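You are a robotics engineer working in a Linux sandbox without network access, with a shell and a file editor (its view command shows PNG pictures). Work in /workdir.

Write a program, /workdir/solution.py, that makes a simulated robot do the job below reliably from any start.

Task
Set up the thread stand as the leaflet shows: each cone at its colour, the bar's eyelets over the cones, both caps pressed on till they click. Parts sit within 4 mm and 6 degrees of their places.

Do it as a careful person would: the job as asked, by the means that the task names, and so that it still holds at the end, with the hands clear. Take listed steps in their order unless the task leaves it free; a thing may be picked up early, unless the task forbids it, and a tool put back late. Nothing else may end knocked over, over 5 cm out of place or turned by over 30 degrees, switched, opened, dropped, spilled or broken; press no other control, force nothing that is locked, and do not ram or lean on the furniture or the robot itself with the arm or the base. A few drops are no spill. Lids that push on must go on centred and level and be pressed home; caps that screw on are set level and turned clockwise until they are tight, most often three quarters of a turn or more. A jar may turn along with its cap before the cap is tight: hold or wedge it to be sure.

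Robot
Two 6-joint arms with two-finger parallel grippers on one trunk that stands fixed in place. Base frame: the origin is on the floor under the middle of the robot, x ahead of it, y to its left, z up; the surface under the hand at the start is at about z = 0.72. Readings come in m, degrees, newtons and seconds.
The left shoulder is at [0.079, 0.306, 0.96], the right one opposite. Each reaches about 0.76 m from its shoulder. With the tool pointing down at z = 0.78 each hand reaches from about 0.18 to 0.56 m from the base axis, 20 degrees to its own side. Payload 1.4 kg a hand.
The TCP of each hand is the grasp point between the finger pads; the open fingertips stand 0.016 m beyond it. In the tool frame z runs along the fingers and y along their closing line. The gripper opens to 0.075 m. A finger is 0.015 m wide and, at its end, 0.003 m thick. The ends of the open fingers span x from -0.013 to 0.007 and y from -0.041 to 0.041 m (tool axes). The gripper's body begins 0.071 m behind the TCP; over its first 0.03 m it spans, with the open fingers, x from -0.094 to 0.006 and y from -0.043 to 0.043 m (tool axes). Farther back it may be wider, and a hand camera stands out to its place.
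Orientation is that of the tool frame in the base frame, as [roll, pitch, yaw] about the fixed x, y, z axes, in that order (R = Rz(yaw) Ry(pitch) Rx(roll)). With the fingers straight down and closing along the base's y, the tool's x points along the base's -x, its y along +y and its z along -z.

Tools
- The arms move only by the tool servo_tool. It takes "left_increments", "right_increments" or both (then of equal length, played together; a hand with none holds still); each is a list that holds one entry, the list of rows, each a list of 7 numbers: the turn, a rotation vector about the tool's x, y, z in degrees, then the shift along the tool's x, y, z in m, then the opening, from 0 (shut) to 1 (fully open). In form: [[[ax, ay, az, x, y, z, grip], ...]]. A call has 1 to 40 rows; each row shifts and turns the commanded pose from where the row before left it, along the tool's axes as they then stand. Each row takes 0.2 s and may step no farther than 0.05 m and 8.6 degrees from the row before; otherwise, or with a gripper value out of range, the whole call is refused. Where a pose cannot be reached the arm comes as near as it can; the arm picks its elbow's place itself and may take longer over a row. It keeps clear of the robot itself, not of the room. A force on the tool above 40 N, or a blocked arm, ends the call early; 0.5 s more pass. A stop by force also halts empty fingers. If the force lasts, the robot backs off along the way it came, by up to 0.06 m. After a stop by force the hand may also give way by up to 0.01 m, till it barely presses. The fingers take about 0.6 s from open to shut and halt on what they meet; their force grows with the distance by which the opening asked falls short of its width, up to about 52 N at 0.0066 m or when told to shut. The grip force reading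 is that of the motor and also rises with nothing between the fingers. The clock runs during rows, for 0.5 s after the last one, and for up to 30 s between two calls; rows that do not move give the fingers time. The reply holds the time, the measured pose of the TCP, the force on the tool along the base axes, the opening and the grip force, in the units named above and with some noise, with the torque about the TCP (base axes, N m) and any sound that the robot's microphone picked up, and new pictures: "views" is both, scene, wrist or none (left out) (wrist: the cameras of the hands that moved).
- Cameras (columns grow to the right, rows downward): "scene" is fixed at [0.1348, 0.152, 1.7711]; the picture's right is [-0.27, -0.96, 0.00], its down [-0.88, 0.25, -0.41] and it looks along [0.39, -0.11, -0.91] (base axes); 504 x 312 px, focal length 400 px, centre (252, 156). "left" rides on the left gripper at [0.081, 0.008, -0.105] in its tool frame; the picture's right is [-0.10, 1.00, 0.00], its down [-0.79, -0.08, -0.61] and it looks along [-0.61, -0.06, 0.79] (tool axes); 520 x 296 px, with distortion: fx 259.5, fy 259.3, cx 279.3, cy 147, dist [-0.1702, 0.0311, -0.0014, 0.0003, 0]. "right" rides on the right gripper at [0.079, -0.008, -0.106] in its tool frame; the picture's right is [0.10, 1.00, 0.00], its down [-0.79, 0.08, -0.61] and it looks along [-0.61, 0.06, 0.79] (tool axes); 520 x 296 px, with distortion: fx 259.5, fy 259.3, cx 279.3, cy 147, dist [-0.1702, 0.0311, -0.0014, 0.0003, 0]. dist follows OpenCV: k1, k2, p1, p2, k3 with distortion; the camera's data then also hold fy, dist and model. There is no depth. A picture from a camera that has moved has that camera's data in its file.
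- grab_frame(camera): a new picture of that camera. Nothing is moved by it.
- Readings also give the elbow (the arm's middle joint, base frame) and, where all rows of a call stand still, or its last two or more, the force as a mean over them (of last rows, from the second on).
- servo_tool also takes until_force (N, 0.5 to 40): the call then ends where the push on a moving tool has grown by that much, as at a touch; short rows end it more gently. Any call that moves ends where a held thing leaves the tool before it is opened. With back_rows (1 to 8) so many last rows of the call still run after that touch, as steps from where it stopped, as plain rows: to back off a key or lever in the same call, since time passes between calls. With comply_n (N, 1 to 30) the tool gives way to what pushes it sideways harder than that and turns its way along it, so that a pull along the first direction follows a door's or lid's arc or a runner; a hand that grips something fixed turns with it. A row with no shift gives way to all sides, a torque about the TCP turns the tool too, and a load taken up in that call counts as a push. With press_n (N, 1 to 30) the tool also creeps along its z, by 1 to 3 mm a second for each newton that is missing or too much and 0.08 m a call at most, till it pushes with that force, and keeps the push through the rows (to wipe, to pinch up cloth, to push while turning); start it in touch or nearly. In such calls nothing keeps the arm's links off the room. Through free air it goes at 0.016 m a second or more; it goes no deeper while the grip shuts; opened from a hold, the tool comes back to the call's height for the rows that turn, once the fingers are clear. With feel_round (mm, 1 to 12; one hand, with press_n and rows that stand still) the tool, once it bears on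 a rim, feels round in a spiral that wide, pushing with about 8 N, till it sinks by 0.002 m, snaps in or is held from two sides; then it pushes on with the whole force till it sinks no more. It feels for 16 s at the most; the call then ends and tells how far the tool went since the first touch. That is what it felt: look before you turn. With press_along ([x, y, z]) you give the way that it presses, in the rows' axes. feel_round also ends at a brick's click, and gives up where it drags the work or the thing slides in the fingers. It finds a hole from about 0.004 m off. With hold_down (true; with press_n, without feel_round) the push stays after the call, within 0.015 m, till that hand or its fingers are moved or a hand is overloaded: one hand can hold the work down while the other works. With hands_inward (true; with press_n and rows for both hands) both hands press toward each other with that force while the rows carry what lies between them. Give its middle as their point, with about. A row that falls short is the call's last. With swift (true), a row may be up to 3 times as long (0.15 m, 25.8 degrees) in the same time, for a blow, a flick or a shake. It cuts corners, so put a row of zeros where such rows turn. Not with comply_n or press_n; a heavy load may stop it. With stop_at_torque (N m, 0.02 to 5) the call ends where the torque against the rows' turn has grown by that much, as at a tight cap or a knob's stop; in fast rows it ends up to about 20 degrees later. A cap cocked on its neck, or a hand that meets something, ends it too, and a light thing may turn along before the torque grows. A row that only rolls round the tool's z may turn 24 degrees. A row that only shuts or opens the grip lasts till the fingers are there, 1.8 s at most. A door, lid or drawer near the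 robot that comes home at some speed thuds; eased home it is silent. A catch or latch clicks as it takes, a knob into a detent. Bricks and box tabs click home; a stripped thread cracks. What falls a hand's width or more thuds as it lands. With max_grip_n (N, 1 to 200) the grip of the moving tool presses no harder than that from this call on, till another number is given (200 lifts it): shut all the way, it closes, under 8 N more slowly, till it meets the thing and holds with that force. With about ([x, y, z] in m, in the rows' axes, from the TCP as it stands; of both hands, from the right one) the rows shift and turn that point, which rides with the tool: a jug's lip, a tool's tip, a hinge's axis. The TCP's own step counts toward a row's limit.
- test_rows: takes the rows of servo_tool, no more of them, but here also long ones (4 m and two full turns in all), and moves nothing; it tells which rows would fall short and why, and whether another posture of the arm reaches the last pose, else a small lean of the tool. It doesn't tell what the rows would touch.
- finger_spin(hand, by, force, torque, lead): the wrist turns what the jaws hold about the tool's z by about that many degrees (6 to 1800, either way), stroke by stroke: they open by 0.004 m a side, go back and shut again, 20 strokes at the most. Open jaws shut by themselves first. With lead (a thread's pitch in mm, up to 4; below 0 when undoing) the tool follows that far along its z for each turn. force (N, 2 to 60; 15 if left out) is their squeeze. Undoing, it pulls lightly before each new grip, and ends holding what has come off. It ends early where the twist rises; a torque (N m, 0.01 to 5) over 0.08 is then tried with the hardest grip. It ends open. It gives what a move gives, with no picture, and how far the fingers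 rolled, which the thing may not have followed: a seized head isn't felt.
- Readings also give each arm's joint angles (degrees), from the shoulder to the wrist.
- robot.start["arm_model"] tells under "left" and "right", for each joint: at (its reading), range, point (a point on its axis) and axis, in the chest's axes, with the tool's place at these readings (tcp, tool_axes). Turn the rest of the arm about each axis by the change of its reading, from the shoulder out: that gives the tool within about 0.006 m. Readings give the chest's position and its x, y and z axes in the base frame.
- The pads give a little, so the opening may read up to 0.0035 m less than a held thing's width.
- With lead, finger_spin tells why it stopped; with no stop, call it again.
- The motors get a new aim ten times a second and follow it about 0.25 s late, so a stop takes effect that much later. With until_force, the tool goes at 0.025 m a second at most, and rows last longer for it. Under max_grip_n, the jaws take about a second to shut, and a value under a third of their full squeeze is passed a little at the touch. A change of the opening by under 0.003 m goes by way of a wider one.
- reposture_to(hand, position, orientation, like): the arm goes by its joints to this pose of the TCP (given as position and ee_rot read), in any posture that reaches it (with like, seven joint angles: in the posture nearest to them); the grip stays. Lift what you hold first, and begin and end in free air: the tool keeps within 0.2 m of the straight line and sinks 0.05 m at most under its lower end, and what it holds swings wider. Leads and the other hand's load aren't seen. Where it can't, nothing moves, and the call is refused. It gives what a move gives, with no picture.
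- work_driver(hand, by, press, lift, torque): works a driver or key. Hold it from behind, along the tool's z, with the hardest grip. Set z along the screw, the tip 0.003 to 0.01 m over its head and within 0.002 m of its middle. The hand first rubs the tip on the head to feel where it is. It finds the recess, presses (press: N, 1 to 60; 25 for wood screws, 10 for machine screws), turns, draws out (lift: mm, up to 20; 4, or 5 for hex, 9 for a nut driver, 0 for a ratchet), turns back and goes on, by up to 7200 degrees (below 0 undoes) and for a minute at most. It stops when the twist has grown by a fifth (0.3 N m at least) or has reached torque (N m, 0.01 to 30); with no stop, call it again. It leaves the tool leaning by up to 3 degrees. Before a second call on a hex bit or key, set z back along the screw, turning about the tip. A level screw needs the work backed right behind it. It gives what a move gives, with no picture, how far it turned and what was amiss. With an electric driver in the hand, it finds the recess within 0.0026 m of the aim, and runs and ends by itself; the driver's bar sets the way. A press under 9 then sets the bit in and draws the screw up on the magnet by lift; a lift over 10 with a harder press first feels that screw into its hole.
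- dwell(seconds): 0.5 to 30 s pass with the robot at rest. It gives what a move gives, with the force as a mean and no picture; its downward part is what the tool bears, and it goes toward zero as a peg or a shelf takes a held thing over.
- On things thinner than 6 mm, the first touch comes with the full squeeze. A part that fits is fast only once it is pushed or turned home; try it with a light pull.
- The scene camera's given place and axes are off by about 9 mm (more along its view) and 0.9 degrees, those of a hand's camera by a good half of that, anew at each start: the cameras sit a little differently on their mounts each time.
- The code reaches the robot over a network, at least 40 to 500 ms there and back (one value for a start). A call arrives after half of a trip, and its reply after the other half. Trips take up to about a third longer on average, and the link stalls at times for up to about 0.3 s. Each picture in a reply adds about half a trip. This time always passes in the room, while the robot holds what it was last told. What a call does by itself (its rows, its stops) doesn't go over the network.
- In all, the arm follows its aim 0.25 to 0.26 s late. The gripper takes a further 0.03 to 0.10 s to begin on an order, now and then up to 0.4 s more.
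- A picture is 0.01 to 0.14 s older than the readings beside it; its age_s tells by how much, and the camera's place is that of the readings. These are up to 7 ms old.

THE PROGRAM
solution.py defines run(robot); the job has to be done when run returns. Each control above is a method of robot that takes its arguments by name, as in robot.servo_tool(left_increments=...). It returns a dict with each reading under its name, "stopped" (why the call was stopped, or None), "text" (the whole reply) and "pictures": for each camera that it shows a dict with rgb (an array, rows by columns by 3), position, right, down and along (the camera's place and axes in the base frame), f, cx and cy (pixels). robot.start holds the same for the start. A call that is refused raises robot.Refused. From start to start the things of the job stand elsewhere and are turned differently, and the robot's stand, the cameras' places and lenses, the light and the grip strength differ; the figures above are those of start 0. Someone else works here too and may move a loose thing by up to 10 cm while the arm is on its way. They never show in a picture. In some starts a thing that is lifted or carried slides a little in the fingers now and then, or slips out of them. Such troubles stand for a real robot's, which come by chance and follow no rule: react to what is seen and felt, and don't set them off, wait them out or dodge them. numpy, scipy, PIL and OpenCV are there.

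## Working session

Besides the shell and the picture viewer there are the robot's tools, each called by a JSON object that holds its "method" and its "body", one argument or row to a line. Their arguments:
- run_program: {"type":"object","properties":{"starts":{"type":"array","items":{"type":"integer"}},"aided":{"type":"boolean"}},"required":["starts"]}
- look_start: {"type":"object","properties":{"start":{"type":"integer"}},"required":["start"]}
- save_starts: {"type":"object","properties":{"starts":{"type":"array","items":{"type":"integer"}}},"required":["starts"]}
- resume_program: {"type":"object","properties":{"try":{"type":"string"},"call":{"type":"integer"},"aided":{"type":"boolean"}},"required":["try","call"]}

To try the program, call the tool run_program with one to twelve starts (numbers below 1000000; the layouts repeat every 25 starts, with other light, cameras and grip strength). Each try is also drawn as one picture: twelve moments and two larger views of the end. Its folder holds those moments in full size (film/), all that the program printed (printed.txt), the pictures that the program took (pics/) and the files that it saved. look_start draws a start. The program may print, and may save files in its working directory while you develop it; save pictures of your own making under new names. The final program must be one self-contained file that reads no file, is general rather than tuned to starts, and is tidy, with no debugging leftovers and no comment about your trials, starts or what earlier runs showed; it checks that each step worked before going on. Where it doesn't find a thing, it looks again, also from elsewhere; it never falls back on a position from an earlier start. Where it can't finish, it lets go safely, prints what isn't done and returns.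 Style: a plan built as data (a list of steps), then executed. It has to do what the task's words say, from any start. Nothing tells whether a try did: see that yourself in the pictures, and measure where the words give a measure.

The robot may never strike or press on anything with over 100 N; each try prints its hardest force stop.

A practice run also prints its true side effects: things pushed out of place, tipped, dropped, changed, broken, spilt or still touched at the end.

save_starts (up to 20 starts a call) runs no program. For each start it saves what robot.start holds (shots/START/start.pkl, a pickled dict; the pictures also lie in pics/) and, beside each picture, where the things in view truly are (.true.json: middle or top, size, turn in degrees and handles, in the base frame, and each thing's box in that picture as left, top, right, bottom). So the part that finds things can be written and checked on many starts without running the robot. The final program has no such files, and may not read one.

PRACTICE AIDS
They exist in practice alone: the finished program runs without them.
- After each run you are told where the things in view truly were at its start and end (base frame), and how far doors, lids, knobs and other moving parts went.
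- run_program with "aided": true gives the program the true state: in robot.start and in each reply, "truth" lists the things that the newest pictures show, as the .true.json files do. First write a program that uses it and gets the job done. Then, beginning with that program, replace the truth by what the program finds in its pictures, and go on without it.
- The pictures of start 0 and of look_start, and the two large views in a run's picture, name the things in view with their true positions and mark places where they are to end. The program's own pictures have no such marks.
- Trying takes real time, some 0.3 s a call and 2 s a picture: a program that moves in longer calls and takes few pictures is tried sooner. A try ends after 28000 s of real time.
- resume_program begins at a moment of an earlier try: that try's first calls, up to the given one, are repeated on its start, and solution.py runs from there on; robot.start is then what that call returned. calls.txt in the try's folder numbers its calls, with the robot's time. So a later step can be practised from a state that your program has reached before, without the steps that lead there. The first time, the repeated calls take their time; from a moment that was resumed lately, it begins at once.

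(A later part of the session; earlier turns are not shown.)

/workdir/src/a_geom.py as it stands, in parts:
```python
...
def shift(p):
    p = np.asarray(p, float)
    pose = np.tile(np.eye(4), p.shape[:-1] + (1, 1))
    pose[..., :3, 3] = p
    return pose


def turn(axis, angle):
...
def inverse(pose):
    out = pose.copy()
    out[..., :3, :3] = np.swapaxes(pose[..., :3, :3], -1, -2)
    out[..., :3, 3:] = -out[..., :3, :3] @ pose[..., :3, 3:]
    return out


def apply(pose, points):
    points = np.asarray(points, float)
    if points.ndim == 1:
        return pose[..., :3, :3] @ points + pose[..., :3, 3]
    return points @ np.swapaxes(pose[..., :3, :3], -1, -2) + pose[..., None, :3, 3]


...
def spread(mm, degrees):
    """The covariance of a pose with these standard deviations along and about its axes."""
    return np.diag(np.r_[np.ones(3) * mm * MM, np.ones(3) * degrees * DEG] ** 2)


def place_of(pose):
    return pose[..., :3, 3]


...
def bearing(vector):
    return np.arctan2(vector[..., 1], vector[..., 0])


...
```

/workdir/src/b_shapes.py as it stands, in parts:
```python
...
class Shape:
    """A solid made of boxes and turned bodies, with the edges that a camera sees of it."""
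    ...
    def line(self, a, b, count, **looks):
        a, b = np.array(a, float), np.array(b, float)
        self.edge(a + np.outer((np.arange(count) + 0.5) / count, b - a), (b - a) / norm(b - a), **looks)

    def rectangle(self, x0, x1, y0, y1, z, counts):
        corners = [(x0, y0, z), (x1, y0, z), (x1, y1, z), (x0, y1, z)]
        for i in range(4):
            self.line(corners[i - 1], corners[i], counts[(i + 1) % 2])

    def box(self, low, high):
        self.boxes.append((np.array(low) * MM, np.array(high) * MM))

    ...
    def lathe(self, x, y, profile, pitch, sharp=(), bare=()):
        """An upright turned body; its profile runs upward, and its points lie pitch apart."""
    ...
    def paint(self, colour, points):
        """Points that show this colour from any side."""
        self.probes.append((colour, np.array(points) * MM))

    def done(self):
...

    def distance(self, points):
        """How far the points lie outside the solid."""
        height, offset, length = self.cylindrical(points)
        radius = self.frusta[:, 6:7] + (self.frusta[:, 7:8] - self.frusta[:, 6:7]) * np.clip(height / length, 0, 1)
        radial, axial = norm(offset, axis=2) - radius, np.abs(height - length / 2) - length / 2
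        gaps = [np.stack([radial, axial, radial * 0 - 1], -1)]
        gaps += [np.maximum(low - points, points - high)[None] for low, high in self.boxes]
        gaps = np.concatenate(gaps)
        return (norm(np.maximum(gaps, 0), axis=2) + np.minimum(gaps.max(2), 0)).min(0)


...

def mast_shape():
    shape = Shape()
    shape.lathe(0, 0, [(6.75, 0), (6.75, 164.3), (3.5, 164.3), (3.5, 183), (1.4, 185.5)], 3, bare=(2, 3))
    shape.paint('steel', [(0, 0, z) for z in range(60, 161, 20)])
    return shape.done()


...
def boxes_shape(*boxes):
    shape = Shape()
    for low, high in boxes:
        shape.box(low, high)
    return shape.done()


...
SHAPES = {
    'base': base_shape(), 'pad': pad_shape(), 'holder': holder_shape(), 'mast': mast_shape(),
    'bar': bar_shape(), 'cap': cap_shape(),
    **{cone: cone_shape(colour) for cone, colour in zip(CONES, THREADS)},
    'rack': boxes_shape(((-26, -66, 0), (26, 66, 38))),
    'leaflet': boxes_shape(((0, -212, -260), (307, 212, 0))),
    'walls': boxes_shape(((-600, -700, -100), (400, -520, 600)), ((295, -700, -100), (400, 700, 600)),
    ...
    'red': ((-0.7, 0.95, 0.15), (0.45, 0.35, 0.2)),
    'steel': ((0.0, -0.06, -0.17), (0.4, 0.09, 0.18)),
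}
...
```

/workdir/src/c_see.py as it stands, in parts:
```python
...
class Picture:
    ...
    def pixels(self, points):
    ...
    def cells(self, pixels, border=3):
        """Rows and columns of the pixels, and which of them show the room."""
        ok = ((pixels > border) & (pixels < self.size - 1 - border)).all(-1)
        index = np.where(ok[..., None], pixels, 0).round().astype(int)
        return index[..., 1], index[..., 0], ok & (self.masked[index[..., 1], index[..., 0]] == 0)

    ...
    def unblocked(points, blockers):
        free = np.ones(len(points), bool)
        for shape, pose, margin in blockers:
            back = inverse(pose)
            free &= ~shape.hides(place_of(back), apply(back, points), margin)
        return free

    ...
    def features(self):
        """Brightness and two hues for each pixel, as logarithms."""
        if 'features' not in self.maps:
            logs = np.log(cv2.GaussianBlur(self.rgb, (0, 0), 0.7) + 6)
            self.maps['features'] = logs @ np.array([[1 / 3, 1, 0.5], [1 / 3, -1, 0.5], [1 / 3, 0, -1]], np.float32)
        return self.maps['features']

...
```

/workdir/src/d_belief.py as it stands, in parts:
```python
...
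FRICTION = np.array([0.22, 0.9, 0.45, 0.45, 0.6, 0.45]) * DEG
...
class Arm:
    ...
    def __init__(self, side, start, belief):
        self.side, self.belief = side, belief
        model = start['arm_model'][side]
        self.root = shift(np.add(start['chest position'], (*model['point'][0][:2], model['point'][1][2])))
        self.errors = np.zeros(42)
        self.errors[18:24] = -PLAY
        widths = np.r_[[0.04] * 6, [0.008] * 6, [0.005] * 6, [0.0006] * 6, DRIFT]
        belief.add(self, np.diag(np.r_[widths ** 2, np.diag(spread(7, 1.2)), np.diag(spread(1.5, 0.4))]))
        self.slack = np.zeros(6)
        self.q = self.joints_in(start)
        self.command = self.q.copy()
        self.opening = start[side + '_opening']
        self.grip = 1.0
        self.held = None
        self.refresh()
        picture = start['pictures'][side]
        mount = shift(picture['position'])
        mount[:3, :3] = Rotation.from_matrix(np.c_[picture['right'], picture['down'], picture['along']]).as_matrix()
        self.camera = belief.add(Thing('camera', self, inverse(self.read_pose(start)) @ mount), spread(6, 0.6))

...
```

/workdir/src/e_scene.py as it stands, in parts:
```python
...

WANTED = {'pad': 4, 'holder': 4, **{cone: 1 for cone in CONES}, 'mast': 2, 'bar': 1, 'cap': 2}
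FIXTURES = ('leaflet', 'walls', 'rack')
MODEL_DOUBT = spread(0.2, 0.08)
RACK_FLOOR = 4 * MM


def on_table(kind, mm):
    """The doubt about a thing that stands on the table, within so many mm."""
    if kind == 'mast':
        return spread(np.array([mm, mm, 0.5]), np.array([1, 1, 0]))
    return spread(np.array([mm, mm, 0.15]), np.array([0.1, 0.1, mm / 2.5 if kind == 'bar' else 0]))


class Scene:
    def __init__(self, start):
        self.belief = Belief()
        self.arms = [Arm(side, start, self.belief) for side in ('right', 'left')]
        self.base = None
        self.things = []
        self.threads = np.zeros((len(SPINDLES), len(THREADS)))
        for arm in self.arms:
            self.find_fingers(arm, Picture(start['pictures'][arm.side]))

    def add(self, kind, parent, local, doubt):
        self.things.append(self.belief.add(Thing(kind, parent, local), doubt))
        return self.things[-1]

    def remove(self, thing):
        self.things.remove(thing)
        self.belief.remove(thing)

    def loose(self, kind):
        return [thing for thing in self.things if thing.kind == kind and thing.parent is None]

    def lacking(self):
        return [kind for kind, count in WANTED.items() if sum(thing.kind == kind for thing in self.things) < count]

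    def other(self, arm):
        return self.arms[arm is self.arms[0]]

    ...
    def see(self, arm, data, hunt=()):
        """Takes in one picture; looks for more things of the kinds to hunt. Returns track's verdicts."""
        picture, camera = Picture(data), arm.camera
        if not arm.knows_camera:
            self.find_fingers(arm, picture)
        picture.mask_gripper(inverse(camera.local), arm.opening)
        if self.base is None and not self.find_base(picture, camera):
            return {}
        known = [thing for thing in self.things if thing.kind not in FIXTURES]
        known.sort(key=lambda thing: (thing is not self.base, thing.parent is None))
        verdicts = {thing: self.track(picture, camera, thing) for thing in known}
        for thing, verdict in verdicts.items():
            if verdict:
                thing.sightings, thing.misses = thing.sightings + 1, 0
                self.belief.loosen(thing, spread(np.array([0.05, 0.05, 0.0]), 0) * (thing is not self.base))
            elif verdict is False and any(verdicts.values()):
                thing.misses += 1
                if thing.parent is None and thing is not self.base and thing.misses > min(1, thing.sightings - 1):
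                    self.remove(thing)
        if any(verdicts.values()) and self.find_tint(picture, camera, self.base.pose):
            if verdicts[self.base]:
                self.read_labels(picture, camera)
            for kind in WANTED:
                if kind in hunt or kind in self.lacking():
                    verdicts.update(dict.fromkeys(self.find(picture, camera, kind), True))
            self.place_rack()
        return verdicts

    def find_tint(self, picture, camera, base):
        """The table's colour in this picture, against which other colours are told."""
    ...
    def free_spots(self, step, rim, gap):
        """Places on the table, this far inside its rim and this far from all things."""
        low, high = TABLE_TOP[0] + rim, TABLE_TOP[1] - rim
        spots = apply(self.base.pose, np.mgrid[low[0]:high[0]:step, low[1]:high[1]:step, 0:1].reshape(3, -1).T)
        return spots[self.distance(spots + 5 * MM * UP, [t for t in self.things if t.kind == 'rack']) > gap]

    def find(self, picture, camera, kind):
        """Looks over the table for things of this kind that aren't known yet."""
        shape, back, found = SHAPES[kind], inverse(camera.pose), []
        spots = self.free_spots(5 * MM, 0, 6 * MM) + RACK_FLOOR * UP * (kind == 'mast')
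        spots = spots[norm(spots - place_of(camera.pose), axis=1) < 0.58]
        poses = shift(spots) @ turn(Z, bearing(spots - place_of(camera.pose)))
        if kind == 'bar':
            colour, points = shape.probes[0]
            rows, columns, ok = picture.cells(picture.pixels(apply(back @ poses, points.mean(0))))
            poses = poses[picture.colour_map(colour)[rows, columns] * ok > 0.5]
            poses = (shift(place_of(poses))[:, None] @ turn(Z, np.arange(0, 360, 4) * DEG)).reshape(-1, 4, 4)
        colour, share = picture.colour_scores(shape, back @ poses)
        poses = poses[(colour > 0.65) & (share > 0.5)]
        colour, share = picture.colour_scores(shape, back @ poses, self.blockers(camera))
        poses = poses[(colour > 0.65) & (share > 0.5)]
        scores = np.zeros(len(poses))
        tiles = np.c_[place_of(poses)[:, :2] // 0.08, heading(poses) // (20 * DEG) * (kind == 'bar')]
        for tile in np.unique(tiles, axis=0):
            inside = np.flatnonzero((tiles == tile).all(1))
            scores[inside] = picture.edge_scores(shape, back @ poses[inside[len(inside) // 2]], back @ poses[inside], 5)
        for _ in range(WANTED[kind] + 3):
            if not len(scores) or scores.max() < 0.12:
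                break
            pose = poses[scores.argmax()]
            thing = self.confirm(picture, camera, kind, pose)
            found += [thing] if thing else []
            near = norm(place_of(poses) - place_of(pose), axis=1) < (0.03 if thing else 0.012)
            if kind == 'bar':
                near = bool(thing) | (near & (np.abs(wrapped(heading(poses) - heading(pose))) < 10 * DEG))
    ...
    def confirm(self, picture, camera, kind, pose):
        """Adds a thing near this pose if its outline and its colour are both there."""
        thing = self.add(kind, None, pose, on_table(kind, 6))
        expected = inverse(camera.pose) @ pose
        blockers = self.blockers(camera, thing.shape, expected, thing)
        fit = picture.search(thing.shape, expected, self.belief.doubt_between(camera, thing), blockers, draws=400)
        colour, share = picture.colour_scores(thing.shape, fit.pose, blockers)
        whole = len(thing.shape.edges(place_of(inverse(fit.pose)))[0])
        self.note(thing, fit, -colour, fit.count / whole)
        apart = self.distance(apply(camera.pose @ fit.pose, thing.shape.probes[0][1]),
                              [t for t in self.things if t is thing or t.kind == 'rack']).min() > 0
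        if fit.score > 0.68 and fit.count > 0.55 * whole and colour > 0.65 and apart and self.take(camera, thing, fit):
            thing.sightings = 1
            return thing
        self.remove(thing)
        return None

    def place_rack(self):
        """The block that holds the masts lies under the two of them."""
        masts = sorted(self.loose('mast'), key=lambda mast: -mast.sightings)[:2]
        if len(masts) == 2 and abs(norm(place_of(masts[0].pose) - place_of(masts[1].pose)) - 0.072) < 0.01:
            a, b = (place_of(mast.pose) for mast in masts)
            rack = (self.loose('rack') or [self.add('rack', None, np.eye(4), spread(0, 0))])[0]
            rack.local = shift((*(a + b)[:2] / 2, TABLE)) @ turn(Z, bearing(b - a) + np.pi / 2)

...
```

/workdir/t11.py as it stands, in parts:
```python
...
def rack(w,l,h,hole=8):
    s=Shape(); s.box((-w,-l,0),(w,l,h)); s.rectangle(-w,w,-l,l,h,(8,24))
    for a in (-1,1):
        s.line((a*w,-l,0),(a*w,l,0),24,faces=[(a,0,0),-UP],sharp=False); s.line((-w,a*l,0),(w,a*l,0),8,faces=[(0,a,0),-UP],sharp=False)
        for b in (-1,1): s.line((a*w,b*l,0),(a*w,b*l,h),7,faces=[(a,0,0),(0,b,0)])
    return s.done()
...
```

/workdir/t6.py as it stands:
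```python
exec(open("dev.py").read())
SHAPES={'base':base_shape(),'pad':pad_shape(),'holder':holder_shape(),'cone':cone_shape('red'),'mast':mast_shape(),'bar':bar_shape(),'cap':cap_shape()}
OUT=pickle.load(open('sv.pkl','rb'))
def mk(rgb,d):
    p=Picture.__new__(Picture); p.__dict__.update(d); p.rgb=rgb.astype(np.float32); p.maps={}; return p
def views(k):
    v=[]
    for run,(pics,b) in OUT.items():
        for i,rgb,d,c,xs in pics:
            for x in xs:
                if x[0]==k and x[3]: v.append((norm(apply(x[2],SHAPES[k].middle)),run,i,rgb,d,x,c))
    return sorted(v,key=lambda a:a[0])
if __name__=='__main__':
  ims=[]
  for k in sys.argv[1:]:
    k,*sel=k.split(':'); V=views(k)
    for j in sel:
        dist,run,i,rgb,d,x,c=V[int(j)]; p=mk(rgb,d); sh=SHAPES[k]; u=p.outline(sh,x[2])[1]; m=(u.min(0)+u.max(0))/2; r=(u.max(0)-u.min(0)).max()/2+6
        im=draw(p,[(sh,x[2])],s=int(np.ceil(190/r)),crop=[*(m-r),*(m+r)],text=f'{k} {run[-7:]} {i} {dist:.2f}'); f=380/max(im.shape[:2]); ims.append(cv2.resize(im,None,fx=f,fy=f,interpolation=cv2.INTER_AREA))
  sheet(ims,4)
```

View /workdir/v/a.png

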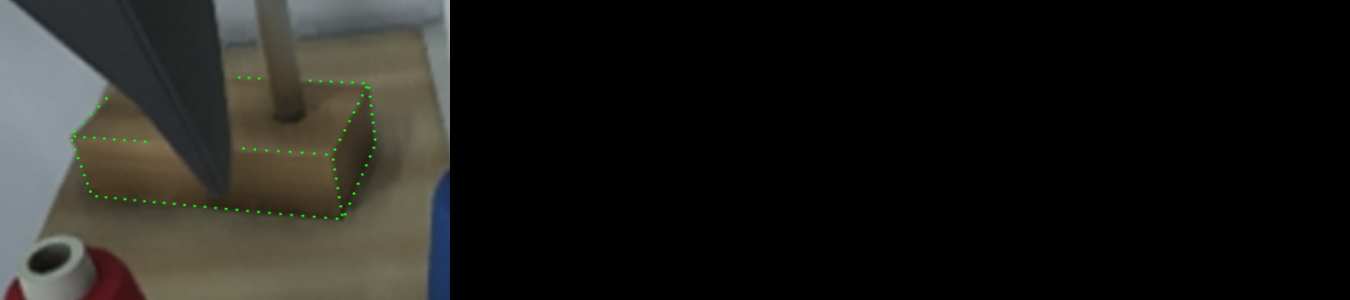

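```bash
cd /workdir && cat >> t11.py <<'EOF'
F=[]
for run,(pics,b) in OUT.items():
    M={}
    for i,rgb,d,c,xs in pics:
        for x in xs:
            if x[0]=='mast': M[x[1]]=place_of(c@x[2])
    a_,b_=M.values(); T=shift((*(a_+b_)[:2]/2,TABLE))@turn(Z,bearing(b_-a_)+np.pi/2)
    for i,rgb,d,c,xs in pics:
        p=mk(rgb,d); bl=[(SHAPES[x[0]],x[2],2*MM) for x in xs if x[0] in('cone','mast')]
        cam=type('C',(),{'pose':c})
        if not Scene.find_tint(None,p,cam,b): continue
        X_=apply(inverse(c)@T,np.array([(x,y,22) for x in (-14,14) for y in (-50,-15,15,50)])*MM); r,cc,ok=p.cells(p.pixels(X_)); ok&=p.unblocked(X_,bl); F+=list((p.features()[r,cc]-p.tint)[ok])
print(len(F),np.percentile(F,[5,25,50,75,95],axis=0).T)
EOF
python t11.py | tail -3
python - <<'EOF'
s=open('src/b_shapes.py').read()
s=s.replace('''def mast_shape():
    shape = Shape()
    shape.lathe(0, 0, [(6.75, 0), (6.75, 164.3), (3.5, 164.3), (3.5, 183), (1.4, 185.5)], 3, bare=(2, 3))
''','''MAST = np.array([(6.75, 0), (6.75, 164.3), (3.5, 164.3), (3.5, 183), (1.4, 185.5)])
RACK_SEATS = [(0, 36, 4), (0, -36, 4)]


def rack_shape(stocked):
    """The wooden block that the masts stand in."""
    shape = Shape()
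    shape.box((-30, -65, 0), (30, 65, 36))
    shape.rectangle(-30, 30, -65, 65, 36, (8, 24))
    for a in (-1, 1):
        shape.line((30 * a, -65, 0), (30 * a, 65, 0), 24, faces=[(a, 0, 0), -UP], sharp=False)
        for b in (-1, 1):
            shape.line((30 * a, 65 * b, 0), (30 * a, 65 * b, 36), 7, faces=[(a, 0, 0), (0, b, 0)])
    shape.paint('wood', [(x, y, 22) for x in (-14, 14) for y in (-50, -15, 15, 50)])
    for x, y, z in RACK_SEATS * stocked:
        shape.lathe(x, y, MAST + (0, z), 4, bare=(2, 3))
    return shape.done()


def mast_shape():
    shape = Shape()
    shape.lathe(0, 0, MAST, 3, bare=(2, 3))
''')
s=s.replace("    'rack': boxes_shape(((-26, -66, 0), (26, 66, 38))),\n","    'rack': rack_shape(False), 'stocked rack': rack_shape(True),\n")
s=s.replace("    'steel': (","    'wood': ((-0.25, 0.17, 0.2), (0.45, 0.08, 0.15)),\n    'steel': (")
open('src/b_shapes.py','w').write(s)
s=open('src/e_scene.py').read()
s=s.replace("'mast': 2, 'bar': 1, 'cap': 2}\nFIXTURES = ('leaflet', 'walls', 'rack')","'rack': 1, 'bar': 1, 'cap': 2}\nFIXTURES = ('leaflet', 'walls')\nOBLONG = {'bar': 360, 'rack': 180, 'stocked rack': 180}")
s=s.replace("RACK_FLOOR = 4 * MM\n","")
s=s.replace("""    if kind == 'mast':
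        return spread(np.array([mm, mm, 0.5]), np.array([1, 1, 0]))
""","").replace("mm / 2.5 if kind == 'bar' else 0","mm / 2 if kind in OBLONG else 0")
s=s.replace("""        self.things.remove(thing)
        self.belief.remove(thing)
""","""        for child in [other for other in self.things if other.parent is thing]:
            self.remove(child)
        self.things.remove(thing)
        self.belief.remove(thing)
""")
s=s.replace("if thing.kind == kind and thing.parent is None]","\n                if thing.kind == kind and thing.seat is None and not isinstance(thing.parent, Arm)]").replace("self.things \n","self.things\n")
s=s.replace("            self.place_rack()\n","")
a=s.index("    def place_rack"); b=s.index("    def distance(")
s=s[:a]+'''    def stock(self, rack):
        """Enters the masts that a rack just found still holds."""
        rack.kind = 'rack'
        for seat in RACK_SEATS:
            self.add('mast', rack, shift(np.array(seat) * MM), spread(0.7, np.array([1, 1, 0])))

'''+s[b:]
s=s.replace("""        shape, back, found = SHAPES[kind], inverse(camera.pose), []
        spots = self.free_spots(5 * MM, 0, 6 * MM) + RACK_FLOOR * UP * (kind == 'mast')
""","""        most, kind = WANTED[kind] + 3, 'stocked rack' if kind == 'rack' else kind
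        shape, back, found = SHAPES[kind], inverse(camera.pose), []
        spots = self.free_spots(5 * MM, 0, 6 * MM)
""").replace("range(WANTED[kind] + 3)","range(most)").replace("        if kind == 'bar':\n            colour,","        if kind in OBLONG:\n            colour,")
s=s.replace("np.arange(0, 360, 4)","np.arange(0, OBLONG[kind], 4)").replace("(20 * DEG) * (kind == 'bar')]","(20 * DEG) * (kind in OBLONG)]").replace("            if kind == 'bar':\n                near","            if kind in OBLONG:\n                near")
s=s.replace("""        return spots[self.distance(spots + 5 * MM * UP, [t for t in self.things if t.kind == 'rack']) > gap]""","""        return spots[self.distance(spots + 5 * MM * UP, within=2 * gap) > gap]""")
s=s.replace(""",
                              [t for t in self.things if t is thing or t.kind == 'rack']).min() > 0""",", [thing]).min() > 0")
s=s.replace("""            thing.sightings = 1
            return thing""","""            thing.sightings = 1
            if kind == 'stocked rack':
                self.stock(thing)
            return thing""")
s=s.replace("                if kind in hunt or kind in self.lacking():","                if kind in self.lacking() or (kind in hunt and kind not in OBLONG):")
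open('src/e_scene.py','w').write(s)
s=open('src/d_belief.py').read()
s=s.replace("        self.grip = 1.0\n","        self.lead = np.array([-FRICTION, FRICTION])\n        self.grip = 1.0\n")
open('src/d_belief.py','w').write(s)
EOF
python t10.py 2>&1 | cut -c1-200
```

```text
353 [[-0.48 -0.17 -0.07  0.03  0.32]
 [-0.09  0.07  0.08  0.1   0.13]
 [-0.25  0.09  0.12  0.14  0.17]]
008_start0 9s  4:10/0 5:9/0 3:8/0 1:10/0 2:12/0 6:12/0 10:9/0 11:11/0 9:6/0 7:10/0 8:9/0 12:8/0 [] True
Traceback (most recent call last):
  File "/workdir/t10.py", line 18, in <module>
    e=min([norm(p[:2]-x['centre'][:2]) for x in c])*1000; out.append(f'{t.kind[:3]}{t.sightings}:{e:.0f}')
      ~~~^^^^^^^^^^^^^^^^^^^^^^^^^^^^^^^^^^^^^^^^^^
ValueError: min() iterable argument is empty
```

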